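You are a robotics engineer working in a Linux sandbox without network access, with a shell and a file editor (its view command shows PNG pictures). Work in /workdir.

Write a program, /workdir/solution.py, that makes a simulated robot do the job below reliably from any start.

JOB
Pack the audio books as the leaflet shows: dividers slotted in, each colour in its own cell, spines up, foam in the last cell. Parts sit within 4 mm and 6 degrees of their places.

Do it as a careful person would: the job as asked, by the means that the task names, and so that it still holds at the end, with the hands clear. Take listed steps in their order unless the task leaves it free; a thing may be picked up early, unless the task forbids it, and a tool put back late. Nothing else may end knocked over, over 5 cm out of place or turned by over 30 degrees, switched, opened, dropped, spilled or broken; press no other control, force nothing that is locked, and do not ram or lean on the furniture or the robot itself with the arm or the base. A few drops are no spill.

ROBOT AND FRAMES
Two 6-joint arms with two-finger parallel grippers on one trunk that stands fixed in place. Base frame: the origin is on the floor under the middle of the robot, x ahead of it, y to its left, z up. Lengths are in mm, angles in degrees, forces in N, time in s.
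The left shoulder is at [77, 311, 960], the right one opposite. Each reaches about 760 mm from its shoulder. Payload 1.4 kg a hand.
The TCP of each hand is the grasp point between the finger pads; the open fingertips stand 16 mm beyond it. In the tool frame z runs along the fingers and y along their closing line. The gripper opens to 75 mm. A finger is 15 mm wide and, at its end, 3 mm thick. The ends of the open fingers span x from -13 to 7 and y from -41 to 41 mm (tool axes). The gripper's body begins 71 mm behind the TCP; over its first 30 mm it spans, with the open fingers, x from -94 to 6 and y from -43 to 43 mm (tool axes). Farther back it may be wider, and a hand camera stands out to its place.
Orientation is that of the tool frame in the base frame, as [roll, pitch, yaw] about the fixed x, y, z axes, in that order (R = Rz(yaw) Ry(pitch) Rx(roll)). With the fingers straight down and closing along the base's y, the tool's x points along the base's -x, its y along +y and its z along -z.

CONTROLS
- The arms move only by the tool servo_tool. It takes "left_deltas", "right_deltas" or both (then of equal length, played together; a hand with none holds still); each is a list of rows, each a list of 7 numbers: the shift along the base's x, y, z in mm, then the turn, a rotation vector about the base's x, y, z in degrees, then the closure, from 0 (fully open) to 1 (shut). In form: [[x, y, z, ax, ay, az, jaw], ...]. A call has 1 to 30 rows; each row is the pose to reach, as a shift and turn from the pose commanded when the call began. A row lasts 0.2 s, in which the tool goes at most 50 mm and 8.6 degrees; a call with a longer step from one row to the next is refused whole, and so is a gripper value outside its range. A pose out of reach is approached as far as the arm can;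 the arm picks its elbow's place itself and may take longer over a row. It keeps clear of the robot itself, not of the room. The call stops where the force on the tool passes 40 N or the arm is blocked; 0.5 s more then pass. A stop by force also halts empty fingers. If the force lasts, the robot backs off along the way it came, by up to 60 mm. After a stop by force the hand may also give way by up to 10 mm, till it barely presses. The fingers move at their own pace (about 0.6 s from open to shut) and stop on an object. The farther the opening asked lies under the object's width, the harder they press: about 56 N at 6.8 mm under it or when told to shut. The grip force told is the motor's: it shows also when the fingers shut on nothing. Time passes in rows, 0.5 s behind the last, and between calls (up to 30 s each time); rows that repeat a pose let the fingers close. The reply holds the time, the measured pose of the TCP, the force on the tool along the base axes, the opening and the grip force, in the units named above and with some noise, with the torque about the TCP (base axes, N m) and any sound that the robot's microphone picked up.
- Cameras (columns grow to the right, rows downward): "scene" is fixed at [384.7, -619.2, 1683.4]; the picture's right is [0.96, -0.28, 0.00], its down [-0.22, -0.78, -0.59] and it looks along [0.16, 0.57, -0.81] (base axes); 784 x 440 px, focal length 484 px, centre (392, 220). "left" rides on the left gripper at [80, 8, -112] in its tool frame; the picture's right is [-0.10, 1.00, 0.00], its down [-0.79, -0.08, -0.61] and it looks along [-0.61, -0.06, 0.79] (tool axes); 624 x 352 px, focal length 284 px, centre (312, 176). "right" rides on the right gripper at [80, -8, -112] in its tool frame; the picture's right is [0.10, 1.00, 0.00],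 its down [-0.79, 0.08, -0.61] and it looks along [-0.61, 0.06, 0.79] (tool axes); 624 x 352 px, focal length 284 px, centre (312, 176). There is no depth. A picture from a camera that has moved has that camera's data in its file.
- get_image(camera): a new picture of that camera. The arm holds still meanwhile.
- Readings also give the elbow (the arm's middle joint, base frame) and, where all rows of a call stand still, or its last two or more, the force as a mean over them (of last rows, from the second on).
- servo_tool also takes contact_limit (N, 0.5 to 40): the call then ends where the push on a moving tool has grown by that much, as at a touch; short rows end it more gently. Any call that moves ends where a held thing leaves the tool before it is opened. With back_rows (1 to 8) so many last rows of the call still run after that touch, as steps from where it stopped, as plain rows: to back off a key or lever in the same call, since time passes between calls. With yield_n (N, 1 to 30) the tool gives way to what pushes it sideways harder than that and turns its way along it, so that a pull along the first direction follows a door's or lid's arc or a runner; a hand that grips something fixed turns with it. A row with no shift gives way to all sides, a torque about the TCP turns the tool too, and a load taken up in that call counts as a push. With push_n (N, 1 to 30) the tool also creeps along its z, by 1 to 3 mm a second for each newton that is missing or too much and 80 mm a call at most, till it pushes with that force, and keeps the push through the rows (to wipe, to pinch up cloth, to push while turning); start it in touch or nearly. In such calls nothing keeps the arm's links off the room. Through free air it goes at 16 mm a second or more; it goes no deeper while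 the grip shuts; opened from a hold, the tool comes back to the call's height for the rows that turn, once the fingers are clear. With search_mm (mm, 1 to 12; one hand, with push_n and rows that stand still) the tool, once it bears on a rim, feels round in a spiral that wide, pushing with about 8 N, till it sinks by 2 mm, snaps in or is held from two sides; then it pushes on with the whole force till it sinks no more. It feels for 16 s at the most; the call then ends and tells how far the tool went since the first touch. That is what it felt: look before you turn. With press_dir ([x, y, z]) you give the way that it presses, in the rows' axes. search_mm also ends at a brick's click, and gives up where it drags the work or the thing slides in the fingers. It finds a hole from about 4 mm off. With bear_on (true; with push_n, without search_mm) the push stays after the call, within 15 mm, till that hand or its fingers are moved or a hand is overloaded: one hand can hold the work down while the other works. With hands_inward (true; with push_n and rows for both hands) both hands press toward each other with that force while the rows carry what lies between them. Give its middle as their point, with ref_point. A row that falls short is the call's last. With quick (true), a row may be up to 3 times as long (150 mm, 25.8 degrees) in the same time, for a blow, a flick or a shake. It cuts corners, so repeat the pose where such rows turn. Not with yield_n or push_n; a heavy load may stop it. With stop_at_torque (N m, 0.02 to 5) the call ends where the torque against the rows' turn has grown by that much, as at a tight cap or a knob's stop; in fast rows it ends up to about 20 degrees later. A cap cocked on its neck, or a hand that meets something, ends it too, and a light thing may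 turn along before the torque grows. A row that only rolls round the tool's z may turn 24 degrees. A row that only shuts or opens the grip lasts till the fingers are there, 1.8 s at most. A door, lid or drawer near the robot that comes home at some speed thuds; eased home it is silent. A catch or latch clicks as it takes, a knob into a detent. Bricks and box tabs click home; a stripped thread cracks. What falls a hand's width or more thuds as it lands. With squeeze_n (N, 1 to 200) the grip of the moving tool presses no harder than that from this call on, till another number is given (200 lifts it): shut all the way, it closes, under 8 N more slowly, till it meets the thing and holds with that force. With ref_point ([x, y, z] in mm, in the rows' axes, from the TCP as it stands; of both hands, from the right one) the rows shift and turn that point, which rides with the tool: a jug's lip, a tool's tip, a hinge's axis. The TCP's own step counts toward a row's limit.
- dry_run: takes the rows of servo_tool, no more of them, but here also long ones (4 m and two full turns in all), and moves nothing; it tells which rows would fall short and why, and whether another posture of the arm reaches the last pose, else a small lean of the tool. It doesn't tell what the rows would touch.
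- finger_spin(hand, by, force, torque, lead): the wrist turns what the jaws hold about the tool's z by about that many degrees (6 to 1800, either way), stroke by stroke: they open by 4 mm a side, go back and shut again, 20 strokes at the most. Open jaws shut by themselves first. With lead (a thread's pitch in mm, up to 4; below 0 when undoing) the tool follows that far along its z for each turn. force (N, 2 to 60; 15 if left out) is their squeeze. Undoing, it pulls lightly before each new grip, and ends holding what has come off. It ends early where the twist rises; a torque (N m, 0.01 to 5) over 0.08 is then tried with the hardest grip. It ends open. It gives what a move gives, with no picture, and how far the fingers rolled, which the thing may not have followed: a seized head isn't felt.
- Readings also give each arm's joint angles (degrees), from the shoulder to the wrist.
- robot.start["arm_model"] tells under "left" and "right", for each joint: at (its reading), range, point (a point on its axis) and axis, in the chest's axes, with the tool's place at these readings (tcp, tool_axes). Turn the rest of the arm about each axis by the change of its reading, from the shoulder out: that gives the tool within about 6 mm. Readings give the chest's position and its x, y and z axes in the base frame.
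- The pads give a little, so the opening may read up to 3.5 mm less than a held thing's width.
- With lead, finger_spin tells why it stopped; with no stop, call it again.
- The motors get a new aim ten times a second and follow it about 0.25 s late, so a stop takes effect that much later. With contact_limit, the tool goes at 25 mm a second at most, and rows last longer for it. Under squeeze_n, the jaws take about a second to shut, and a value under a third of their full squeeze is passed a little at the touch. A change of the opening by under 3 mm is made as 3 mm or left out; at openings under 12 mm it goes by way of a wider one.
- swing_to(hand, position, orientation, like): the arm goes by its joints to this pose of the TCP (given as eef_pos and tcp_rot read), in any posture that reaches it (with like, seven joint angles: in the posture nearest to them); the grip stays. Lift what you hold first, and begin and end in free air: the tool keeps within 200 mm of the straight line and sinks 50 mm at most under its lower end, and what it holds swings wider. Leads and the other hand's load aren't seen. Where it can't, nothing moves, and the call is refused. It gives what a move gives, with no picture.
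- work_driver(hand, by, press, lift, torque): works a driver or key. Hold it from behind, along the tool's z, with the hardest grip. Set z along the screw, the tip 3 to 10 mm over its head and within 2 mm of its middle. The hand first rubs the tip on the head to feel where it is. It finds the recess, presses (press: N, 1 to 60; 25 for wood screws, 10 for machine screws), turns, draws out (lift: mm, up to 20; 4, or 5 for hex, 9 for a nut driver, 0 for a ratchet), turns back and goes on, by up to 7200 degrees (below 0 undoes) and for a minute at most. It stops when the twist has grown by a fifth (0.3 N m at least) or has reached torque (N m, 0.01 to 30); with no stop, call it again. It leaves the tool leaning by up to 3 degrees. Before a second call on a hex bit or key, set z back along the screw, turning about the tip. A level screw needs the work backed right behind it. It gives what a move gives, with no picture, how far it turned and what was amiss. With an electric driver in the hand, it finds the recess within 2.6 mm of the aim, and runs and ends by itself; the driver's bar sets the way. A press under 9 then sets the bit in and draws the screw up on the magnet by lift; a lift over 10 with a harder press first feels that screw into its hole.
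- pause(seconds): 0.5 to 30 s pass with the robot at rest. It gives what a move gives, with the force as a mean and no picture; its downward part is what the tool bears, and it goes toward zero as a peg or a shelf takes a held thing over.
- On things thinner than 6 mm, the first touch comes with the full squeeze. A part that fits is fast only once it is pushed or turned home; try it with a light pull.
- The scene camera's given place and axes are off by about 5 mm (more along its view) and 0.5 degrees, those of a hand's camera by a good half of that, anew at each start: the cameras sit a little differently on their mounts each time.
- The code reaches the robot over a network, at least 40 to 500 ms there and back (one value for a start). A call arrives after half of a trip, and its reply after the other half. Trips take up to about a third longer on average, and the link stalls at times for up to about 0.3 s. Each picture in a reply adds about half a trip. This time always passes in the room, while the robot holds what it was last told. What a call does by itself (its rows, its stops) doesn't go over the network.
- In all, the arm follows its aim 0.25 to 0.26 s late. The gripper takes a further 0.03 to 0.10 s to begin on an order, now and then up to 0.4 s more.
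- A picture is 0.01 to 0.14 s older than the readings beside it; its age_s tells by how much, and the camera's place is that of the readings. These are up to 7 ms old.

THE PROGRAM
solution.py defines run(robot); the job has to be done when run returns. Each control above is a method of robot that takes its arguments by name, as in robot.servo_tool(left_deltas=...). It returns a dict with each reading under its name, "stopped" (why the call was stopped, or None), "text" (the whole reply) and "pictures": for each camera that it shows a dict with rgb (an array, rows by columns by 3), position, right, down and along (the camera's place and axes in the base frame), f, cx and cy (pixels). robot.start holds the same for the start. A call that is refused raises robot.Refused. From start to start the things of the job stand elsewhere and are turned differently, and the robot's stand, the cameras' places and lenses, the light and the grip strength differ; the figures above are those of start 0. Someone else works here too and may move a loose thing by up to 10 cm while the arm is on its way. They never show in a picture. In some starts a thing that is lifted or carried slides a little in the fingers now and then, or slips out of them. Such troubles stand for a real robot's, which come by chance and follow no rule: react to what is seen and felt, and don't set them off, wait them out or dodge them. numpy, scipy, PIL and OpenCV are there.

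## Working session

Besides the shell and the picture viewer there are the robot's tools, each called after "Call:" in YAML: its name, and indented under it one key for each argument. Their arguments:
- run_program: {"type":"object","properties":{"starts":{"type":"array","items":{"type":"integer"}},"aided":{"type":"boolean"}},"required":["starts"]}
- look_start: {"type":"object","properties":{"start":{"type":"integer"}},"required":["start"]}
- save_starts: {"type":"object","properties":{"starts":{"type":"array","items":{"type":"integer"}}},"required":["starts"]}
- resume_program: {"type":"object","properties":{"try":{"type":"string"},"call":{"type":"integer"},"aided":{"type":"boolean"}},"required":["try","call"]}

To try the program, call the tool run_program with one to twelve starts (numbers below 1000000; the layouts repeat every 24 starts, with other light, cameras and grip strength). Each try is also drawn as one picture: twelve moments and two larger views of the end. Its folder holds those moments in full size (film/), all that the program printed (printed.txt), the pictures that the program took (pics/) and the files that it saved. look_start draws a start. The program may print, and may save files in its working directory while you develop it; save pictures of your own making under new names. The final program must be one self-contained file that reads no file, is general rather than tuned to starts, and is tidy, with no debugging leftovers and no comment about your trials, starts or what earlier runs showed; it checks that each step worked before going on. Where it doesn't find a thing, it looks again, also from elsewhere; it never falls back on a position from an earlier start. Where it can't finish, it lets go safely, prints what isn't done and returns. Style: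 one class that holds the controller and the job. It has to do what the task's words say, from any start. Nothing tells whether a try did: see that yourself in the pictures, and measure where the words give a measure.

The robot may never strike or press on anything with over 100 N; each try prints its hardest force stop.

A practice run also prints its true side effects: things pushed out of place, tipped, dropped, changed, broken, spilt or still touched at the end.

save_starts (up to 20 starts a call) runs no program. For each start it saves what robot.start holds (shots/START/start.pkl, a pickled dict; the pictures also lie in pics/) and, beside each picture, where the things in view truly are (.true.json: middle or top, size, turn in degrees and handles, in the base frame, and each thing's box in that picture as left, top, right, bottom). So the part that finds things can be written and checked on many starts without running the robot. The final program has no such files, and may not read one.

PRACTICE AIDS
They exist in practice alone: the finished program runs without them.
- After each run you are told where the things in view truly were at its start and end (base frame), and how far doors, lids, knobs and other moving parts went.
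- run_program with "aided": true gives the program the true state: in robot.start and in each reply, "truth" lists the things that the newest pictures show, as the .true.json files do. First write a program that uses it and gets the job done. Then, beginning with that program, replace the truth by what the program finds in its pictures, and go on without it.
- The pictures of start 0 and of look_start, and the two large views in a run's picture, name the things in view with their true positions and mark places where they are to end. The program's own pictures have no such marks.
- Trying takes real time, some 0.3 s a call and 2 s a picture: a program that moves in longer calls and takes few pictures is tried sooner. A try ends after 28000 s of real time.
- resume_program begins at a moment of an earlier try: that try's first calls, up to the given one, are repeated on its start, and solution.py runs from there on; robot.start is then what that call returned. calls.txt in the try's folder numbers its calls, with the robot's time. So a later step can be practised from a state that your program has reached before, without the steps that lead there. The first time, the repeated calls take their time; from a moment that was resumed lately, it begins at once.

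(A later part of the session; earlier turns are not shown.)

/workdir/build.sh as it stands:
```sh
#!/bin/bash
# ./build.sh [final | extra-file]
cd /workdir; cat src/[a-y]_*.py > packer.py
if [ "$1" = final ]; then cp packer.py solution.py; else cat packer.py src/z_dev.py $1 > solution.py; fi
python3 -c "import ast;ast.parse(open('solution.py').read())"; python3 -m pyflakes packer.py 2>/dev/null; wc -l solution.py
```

```bash
cd /workdir && cat src/c_survey.py src/c_tsearch.py
```

```text
    # ------------------------------------------------------------ finding things

    def overview(self):
        """A scene picture of the whole work area, put together from several poses of the arms."""
        area = np.array([(x, y, TABLE + 30) for x in range(280, 800, 25) for y in range(-380, 500, 25)])
        whole = self.snap(self.scene)
        pixels = project(whole, apply(inverse(self.frame(self.scene)), area))
        for _ in range(4):
            unseen = pixels[look_up(whole.hidden[None], pixels)]
            if len(unseen) < 0.03 * len(area):
                break
            for arm in self.arms:
                if not look_up(self.arm_mask(whole, arm, self.frame(arm), arm.angles)[None], unseen).any():
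                    continue
                options = [hand_pose((x, arm.side * y, 1010), arm.side * azimuth, tilt)
                           for x, y, azimuth, tilt in ((250, 480, 0, 0), (300, 130, -20, 0), (290, 300, 0, 0),
                                                       (480, 440, 0, 25), (480, 150, -20, 25))]
                hiding = [look_up(self.arm_mask(whole, arm, hand, self.solve(arm, hand)[0])[None], unseen).sum()
                          for hand in options]
                self.travel(arm, self.within_reach(arm, options[np.argmin(hiding)]))
            view = self.snap(self.scene)
            fresh = whole.hidden & ~view.hidden
            whole.rgb[fresh], whole.hidden[fresh] = view.rgb[fresh], False
        return prepared(whole)

    @staticmethod
    def tint(view, kind):
        """How well each pixel's colour suits wood, foam, card or a cassette's colour."""
        rgb = blurred(view.rgb, 1)
        light = np.log(rgb.mean(2) / np.percentile(rgb[~view.hidden].mean(1), 85) + 0.01)
        shade, level, spread, give = LOOKS.get(kind) or (SHADES[kind], -0.4, 0.3, 0.9)
        miss = np.sum((hue(rgb) - hue(shade)) ** 2, axis=2) / spread ** 2 + ((light - level) / give) ** 2
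        return 0.5 * np.exp(-0.5 * miss) * ~view.hidden

    def best_place(self, view, thing, xs, ys, yaws, tint=None, free=None):
        """Where a thing standing on the table fits a picture best, and how well."""
        places, scores = self.sweep(view, thing, xs, ys, yaws, tint)
        if free is not None:
            scores = np.where(free(places), scores, -1)
        x, y, yaw = places[scores.argmax()]
        return pose((x, y, TABLE), (0, 0, yaw)), scores.max()

    def find_rack(self, view, arm):
        """Adds the rack on this arm's side, with the parts that stand in it."""
        cassettes, dividers = rack_slots(arm.side)
        full = np.vstack([rack_shape(arm.side)[:1]]
                         + [part_shape("cassette") + (x, y, BOARD) for x, y in cassettes]
                         + [part_shape("cross")[:1] + (x, y, BOARD) for x, y in dividers])
        rack = self.add_thing("rack", full, None, pose(), np.zeros(6))
        place, score = self.best_place(view, rack, range(300, 620, 4), arm.side * np.arange(130, 480, 4), (-4, 0, 4))
        self.reset(rack, None, place, STANDING * 10)
        rack.shape, rack.name, rack.lost = rack_shape(arm.side), arm.name + " rack", score < 0.15
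        self.racks.append(rack)
        for x, y in cassettes:
            self.add_part("cassette", rack, (x, y, BOARD), (0.7, 0.5, 0.1, 0.4, 0.05, 0.3))
        for x, y in dividers:
            self.add_part("cross", rack, (x, y, BOARD), (1.0, 0.6, 0.1, 3.0, 0.05, 0.3))

    def add_part(self, kind, parent, position, spread):
        part = self.add_thing(kind, part_shape(kind), parent, pose(position), spread)
        part.colour, part.hues, part.grip, part.failed, part.suspect = kind, [], None, [], False
        part.cell, part.spot, part.lanes = None, None, (0, 0)
        self.parts.append(part)
        return part

    def find_box(self, view):
        self.box = self.add_thing("box", box_shape(), None, pose(), np.zeros(6))
        place, score = self.best_place(view, self.box, range(330, 790, 6), range(-170, 260, 6), range(-90, 90, 4),
                                       self.tint(view, "box"))
        self.reset(self.box, None, place, STANDING * 10)
        self.box.lost = score < 0.35

    def check(self, view, holder):
        """Measures the box or a rack with what is in it."""
        if self.measure(view, self.family(holder)) < MATCH - 0.05:
            self.lose(holder)
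            raise Trouble(f"the {holder.name} isn't where it was")

    def find_again(self, holder):
        """Looks around the last place of the box or a rack: in the scene picture, then with the hands' cameras."""
        x, y, yaw = self.ground(holder)
        around = np.arange(-130, 131, 5)
        whole = Record(kind=holder.kind, parent=None, place=pose(), states=self.certain, shape=np.vstack(
            [holder.shape] + [np.sort(apply(self.relative(part, holder), corners(part.shape)), axis=0)[None, [0, -1]]
                              for part in self.family(holder)[1:]]))
        for arm in (None, *self.arms):
            if arm is not None:
                self.park(self.other(arm))
            view = self.overview() if arm is None else self.look_at(arm, np.array([x, y]), distance=380)
            place, _ = self.best_place(view, whole, x + around, y + around, yaw + np.arange(-45, 46, 3))
            self.reset(holder, None, place, STANDING * 8)
            try:
                self.check(view, holder)
                arm = self.nearest_arm(place[:, 3])
                self.park(self.other(arm))
                return self.check(self.look_at(arm, place[:, 3]), holder)
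            except Trouble:
                self.back_off()
        self.reset(holder, None, pose((x, y, TABLE), (0, 0, yaw)), np.zeros(6))
        holder.lost = True
        raise Trouble(f"the {holder.name} isn't found")

    def find_holders(self):
        for holder in (*self.racks, self.box):
            if holder.lost:
                self.find_again(holder)

    def holder_under(self, place):
        """The rack or box over which a pose lies, if any."""
        return next((holder for holder in (*self.racks, self.box)
                     if clearance(self.ground(holder), footprint(holder.shape), (*place[:2, 3], 0), (0, 0)) < 0), None)

    def find_foam(self, view):
        """Finds the foam block standing on the table or on a rack. If it isn't seen, it is searched for later."""
        def free(places):
            return np.min([clearance(places, footprint(self.foam.shape), self.ground(other), footprint(other.shape))
                           for other in [self.box] + self.parts[:-1]], axis=0) > -8

        place, score = self.best_place(view, self.foam, range(300, 800, 5), range(-300, 380, 5),
                                       range(-90, 90, 10), self.tint(view, "foam"), free)
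        rack = self.holder_under(place)
        self.reset(self.foam, None, moved(place, (0, 0, BOARD * bool(rack))), (8, 8, 2, 0.1, 0.1, 6))
        self.attach(self.foam, rack)
        if score < 0.3:
            self.lose(self.foam)

    def note_colours(self, view):
        solids = [(self.relative(thing, view.camera), thing.shape) for thing in self.known()]
        length, _, height = SIZES["cassette"]
        spine = [(x, y, height) for x in np.linspace(4 - length / 2, length / 2 - 4, 20) for y in (-5, -2, 2, 5)]
        ends = list(itertools.product((-length / 2, length / 2), (-4, 0, 4), np.linspace(25, height - 4, 10)))
        for part in self.parts:
            if part.kind == "cassette":
                points = apply(self.relative(part, view.camera), spine + ends)
                points = points[points[:, 2] > 25]
                depth = cast(np.zeros(3), points / points[:, 2:], solids)[0]
                pixels = project(view, points[np.abs(depth - points[:, 2]) < 1])
                column, row = np.rint(pixels[look_up(~view.hidden[None], pixels)]).astype(int).T
                part.hues += list(hue(view.rgb[row, column]))

    def sort_colours(self):
        """Names the cassettes' colours, two of each. Lettering and glare make many samples pale."""
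        cassettes = [part for part in self.parts if part.kind == "cassette"]
        names, costs = list(SHADES) * 2, []
        for part in cassettes:
            if len(part.hues) < 20:
                raise Trouble("a cassette's colour isn't seen")
            hues = np.array(part.hues)
            strong = np.median(hues[np.argsort(np.linalg.norm(hues, axis=1))[len(hues) // 2:]], axis=0)
            costs.append([np.sum((strong - hue(SHADES[name])) ** 2) for name in names])
        for part, column in zip(cassettes, linear_sum_assignment(costs)[1]):
            part.colour, part.name = names[column], names[column] + " cassette"

    def comb_evidence(self, view, part):
        """How much better the comb's shape fits a divider than a cross divider's."""
        matches = []
        for kind in ("comb", "cross"):
            part.shape = part_shape(kind)
            matches.append(self.fit(view, [part], least=np.inf))
        return np.nan_to_num(matches[0] - matches[1])

    def survey(self):
        """Finds everything in the scene picture, then lets each hand learn its errors on it."""
        self.mean, self.covariance = (each.copy() for each in self.prior)
        self.things, self.parts, self.racks = [], [], []
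        view = self.overview()
        for arm in self.arms:
            self.find_rack(view, arm)
        self.find_box(view)
        self.find_holders()
        self.foam = self.add_part("foam", None, (0, 0, 0), np.zeros(6))
        self.find_foam(view)
        if self.fit(view, self.standing(), least=0.3) >= 0.3:
            self.note_colours(view)
        votes = {part: 0.0 for part in self.parts if part.kind == "cross"}
        for arm, rack in zip(self.arms, self.racks):
            self.park(self.other(arm))
            x, y, _ = self.ground(rack)
            seen = 0
            for ahead, inward, height, azimuth, tilt in ((-115, 0, 250, 0, 0), (-90, 120, 200, -25, 8),
                                                         (-40, 190, 220, 15, 15), (0, 60, 210, 60, 20)):
                view = self.look_from(arm, hand_pose((x + ahead, y - arm.side * inward, TABLE + height),
                                                     -arm.side * azimuth, tilt))
                if self.measure(view, self.standing()) >= MATCH:
                    seen += 1
                    self.note_colours(view)
                    for part in votes:
                        votes[part] += self.comb_evidence(view, part) if part.parent is rack else 0
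            if seen < 2:
                raise Trouble(f"the {arm.name} hand's camera doesn't recognise the table")
        comb = max(votes, key=votes.get)
        comb.kind, comb.colour, comb.shape = "comb", "comb", part_shape("comb")
        for part in votes:
            part.name = part.kind + " divider"
        self.sort_colours()

    # ------------------------------------------------------------ searching for a part that has fallen or was moved

    def search(self, part):
        """Looks for a part around its last place, then all over the table, and at last for a half hidden one."""
        last, clear = self.frame(part), SIZES[part.kind][0]
        rounds = [(last[:3, 3], spread, clear) for spread in (40, 85)]
        rounds += [(self.ground(holder) + (ahead, 0, 0), 85, 1.6 * clear + 20)
                   for ahead in (0, 190) for holder in (*self.racks, self.box)]
        for centre, spread, least in [*rounds, (last[:3, 3], 25, 80)]:
            if self.locate(part, self.search_views(part, centre), centre, heading(last), spread) > least:
                return self.attach(part, self.holder_under(self.frame(part)))
            self.reset(part, None, last, np.zeros(6))
            part.lost = True
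        raise Postponed(f"the {part.name} isn't found")

    def search_views(self, part, centre):
        """Pictures of a place from three sides, in which the known things are recognised."""
        arm, views = self.nearest_arm(centre), []
        self.park(self.other(arm))
        for turn in np.array([-55, 55, 0, -30, 30]) + self.random.uniform(-8, 8, 5):
            view = self.look_at(arm, centre, turn)
            if not self.measure(view, self.standing()) < MATCH - 0.05:
                view.camera = Record(kind="camera", name=arm.name, parent=None, place=self.frame(arm.camera),
                                     states=self.certain)
                views.append(view)
            if len(views) == 3:
                return views
        for holder in (*self.racks, self.box):
            if holder.match < MATCH:
                self.lose(holder)
        raise Trouble(f"the things around the {part.name} aren't where they were")

    def add_evidence(self, view, part):
        """Adds to a view the depth of the known things, and the colour and edges that they don't explain."""
        things, shape = self.standing(), view.hidden.shape
        rows, columns = np.mgrid[:shape[0]:2, :shape[1]:2]
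        rays = np.c_[(np.c_[columns.ravel(), rows.ravel()] - view.centre) / view.focal, np.ones(rows.size)]
        hits = cast(np.zeros(3), rays, [(self.relative(thing, view.camera), thing.shape) for thing in things])
        depth, solid, face = (cv2.resize(each.reshape(rows.shape), shape[::-1], interpolation=cv2.INTER_NEAREST)
                              for each in (np.minimum(hits[0], 2000), hits[1], hits[2]))
        view.depth = (depth + np.array([-4 if thing in self.parts else 5 for thing in things])[solid]) * ~view.hidden
        view.tint = 2 * self.tint(view, part.colour)
        for number in np.unique(solid[~view.hidden]):
            region = (solid == number) & ~view.hidden
            wooden = number >= 0 and things[number] not in self.parts
            view.tint[region] -= min(np.percentile(view.tint[region], 45 if wooden else 80), 0.85)
        view.tint = np.maximum(view.tint, -0.1) - 0.15
        expected = cv2.morphologyEx((3 * solid + face).astype(np.int16), cv2.MORPH_GRADIENT, np.ones((3, 3))) > 0
        weight = 1 - 0.6 * np.minimum(2 * blurred(expected.astype(np.float32), 1.5), 1)
        view.novel = [np.minimum(maps, maps * weight) - 0.05 for maps in (view.coarse, view.fine)]

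    def relief(self, centre):
        """Heights of the known things around a place, in 2 mm cells: of their cores, and with a margin."""
        heights = np.full((1, 300, 300), TABLE, np.float32)
        for thing in self.standing():
            for cuboid in thing.shape:
                points = apply(self.frame(thing), corners(cuboid[None]))
                cells, mask = np.rint((points[:, :2] - centre[:2]) / 2 + 150), np.zeros((300, 300), np.uint8)
                cv2.fillConvexPoly(mask, cv2.convexHull(cells.astype(np.int32)), 1)
                heights[0] = np.maximum(heights[0], mask * points[:, 2].max())
        maps = np.array([cv2.erode(heights[0], np.ones((3, 3))), cv2.dilate(heights[0], np.ones((5, 5)))])
        return Record(maps=maps - TABLE, corner=centre[:2] - 300)

    @staticmethod
    def gaps_below(relief, size, places):
        """How far a block is above the cores and above the margins of what is under it."""
        points = edge_points(np.outer((-0.5, 0.5), size)[None], 7).point.astype(np.float32)
        points = points @ places[:, :3, :3].swapaxes(1, 2).astype(np.float32) + places[:, None, :3, 3]
        cells = (points[..., :2] - relief.corner) / 2
        return [np.min(points[..., 2] - look_up(relief.maps, cells, layer), axis=1) - TABLE for layer in (0, 1)]

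    def pose_scores(self, views, size, places, fine=False):
        """How well a block of this size suits the views at each pose of its middle, by colour and by edges."""
        faces, edges = face_points(size, 16), edge_points(np.outer((-0.5, 0.5), size)[None], 13)
        scores = np.zeros(len(places))
        for view in views:
            matrices = (inverse(self.frame(view.camera)) @ places).astype(np.float32)
            turns, shifts = matrices[:, :3, :3].swapaxes(1, 2), matrices[:, None, :3, 3]
            eyes = -shifts @ matrices[:, :3, :3]
            points = faces.point.astype(np.float32) @ turns + shifts
            pixels, depths = project(view, points), np.maximum(points[..., 2], 100)
            areas = np.maximum(np.sum((eyes - faces.point) * faces.area, axis=2), 0) * view.focal ** 2 / depths ** 3
            seen = depths < look_up(view.depth[None], pixels)
            scores += np.sum(seen * areas * look_up(view.tint[None], pixels), axis=1) / 15
            points = edges.point.astype(np.float32) @ turns + shifts
            pixels = project(view, points)
            tangents = project(view, points + edges.along.astype(np.float32) @ turns) - pixels
            layers = direction_layer(tangents.reshape(-1, 2) @ [[0, 1], [-1, 0]]).reshape(len(places), -1)
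            outline = ((eyes - edges.point) * edges.normals > 0).sum(2)
            seen = (100 < points[..., 2]) & (points[..., 2] < look_up(view.depth[None], pixels))
            scores += 13 * np.sum(seen * np.array([0, 1, 0.4])[outline] * np.linalg.norm(tangents, axis=2)
                                  * look_up(view.novel[int(fine)], pixels, layers), axis=1)
        return scores

    def drawn_poses(self, relief, size, centre, yaw, spread, count=4000):
        """Random poses of a block's middle around a place, resting on whatever is there."""
        def mixed(shares, *choices):
            return np.choose(self.random.choice(len(shares), count, p=shares), choices)

        anyhow, about = self.random.uniform(-90, 90, (3, count)), self.random.normal(size=(3, count))
        angles = np.c_[mixed((0.3, 0.3, 0.4), 0, 90, anyhow[0]),
                       mixed((0.5, 0.45, 0.05), 0, 10 * about[1], anyhow[1]),
                       mixed((0.3, 0.3, 0.4), yaw + 2 * about[2], yaw + 15 * about[2], anyhow[2])]
        around = mixed((0.3, 0.7), 12, spread)[:, None] * self.random.normal(size=(count, 2))
        places = poses(np.c_[centre[:2] + around, np.zeros(count)], Rotation.from_euler("xyz", angles, degrees=True))
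        places[:, 2, 3] = -mixed((0.6, 0.4), *self.gaps_below(relief, size, places))
        return places

    def likeliest_pose(self, views, size, centre, yaw, spread):
        """The pose of a block's middle and its score: the best of many drawn ones, improved step by step."""
        relief = self.relief(centre)
        places = [self.drawn_poses(relief, size, centre, yaw, spread) for _ in range(10)]
        scores = np.concatenate([self.pose_scores(views, size, part) for part in places])
        places = np.vstack(places)[np.argsort(-scores)]
        for step, kept in zip(np.geomspace(7, 0.5, 16), np.geomspace(200, 20, 16).astype(int)):
            noise = step * self.random.normal(size=(kept, 30, 6)) * (self.random.uniform(size=(kept, 30, 6)) < 0.5)
            noise[:, 0], noise = 0, noise.reshape(-1, 6)
            trials = np.repeat(places[:kept], 30, axis=0) @ poses(
                noise[:, :3], Rotation.from_rotvec(noise[:, 3:] * 2 / size[[2, 0, 0]]))
            cores, margins = self.gaps_below(relief, size, trials)
            trials[:, 2, 3] += np.maximum(-cores - 3, 0) - np.maximum(margins - 3, 0)
            scores = self.pose_scores(views, size, trials, step < 1.3).reshape(kept, -1)
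            places = trials[np.arange(kept) * 30 + scores.argmax(1)][np.argsort(-scores.max(1))]
        return places[0], scores.max()

    def locate(self, part, views, centre, yaw, spread):
        """Finds a part's pose in the views, and which of its long edges is its top. Returns how well it shows."""
        size = np.array(SIZES[part.kind])
        for view in views:
            self.add_evidence(view, part)
        middle, score = self.likeliest_pose(views, size, centre, yaw, spread)
        ways = [middle @ pose(turn=(roll, 0, 0)) @ pose((0, 0, -size[2] / 2)) for roll in (0, 180)]
        place = max(ways, key=lambda way: self.marks_seen(part, views, way) + 0.3 * way[2, 2])
        self.reset(part, None, place, (2, 2, 2, 2, 1, 1))
        matches = [self.fit(view, [part]) for view in views]
        middle = self.frame(part) @ pose((0, 0, size[2] / 2))
        score = min(score, self.pose_scores(views, size, middle[None], fine=True)[0] + 30)
        away = np.linalg.norm(middle[:2, 3] - centre[:2])
        return score - max(away - 1.5 * spread, 0) - 200 * max(1.15 - np.nansum(matches), 0)

    def marks_seen(self, part, views, place):
        """How much the picture on a cassette's face, or a divider's slots, stand out where this pose has them."""
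        length, thickness, height = SIZES[part.kind]
        plain = [(x, z) for x in np.linspace(3 - length / 2, length / 2 - 3, 12) for z in (3, height - 3)]
        marks = {"cassette": itertools.product(range(15, 47, 5), range(12, 60, 6)), "foam": plain,
                 "comb": itertools.product((-PITCH, 0, PITCH), range(28, 46, 2)),
                 "cross": itertools.product((0,), range(3, 22))}[part.kind]
        marks, contrasts = list(marks), [0]
        for view in views:
            matrix = inverse(self.frame(view.camera)) @ place
            eye = apply(inverse(matrix), (0, 0, 0))
            face, colours = np.sign(eye[1]), []
            for spots in (plain, marks):
                points = apply(matrix, [(face * x, face * thickness / 2, z) for x, z in spots])
                pixels = project(view, points)
                seen = np.maximum(points[:, 2], 25) < look_up(view.depth[None], pixels)
                column, row = np.rint(pixels[seen]).astype(int).T
                colours.append(view.features[row, column])
            if min(map(len, colours)) > 6:
                unlike = np.linalg.norm(colours[1] - np.median(colours[0], axis=0), axis=1)
                contrasts.append(np.tanh(unlike / 0.6).mean() * abs(eye[1]) / np.linalg.norm(eye))
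        return sum(contrasts) * (part.kind != "foam")
```

```bash
cd /workdir && ./build.sh final && python3 lint.py solution.py && grep -n -i -E "open\(|truth|pickle|imwrite|imread|start [0-9]|debug|TODO" solution.py; md5sum solution.py
```

```text
2187 solution.py
unused top []
unused methods Record ['__init__']
unused methods Trouble []
unused methods Postponed []
unused methods Packer ['__init__']
attrs never read []
long [] triple blank 0 double in class 0
283d7c83fb9635c4a4c7f415875dc0a6  solution.py
```

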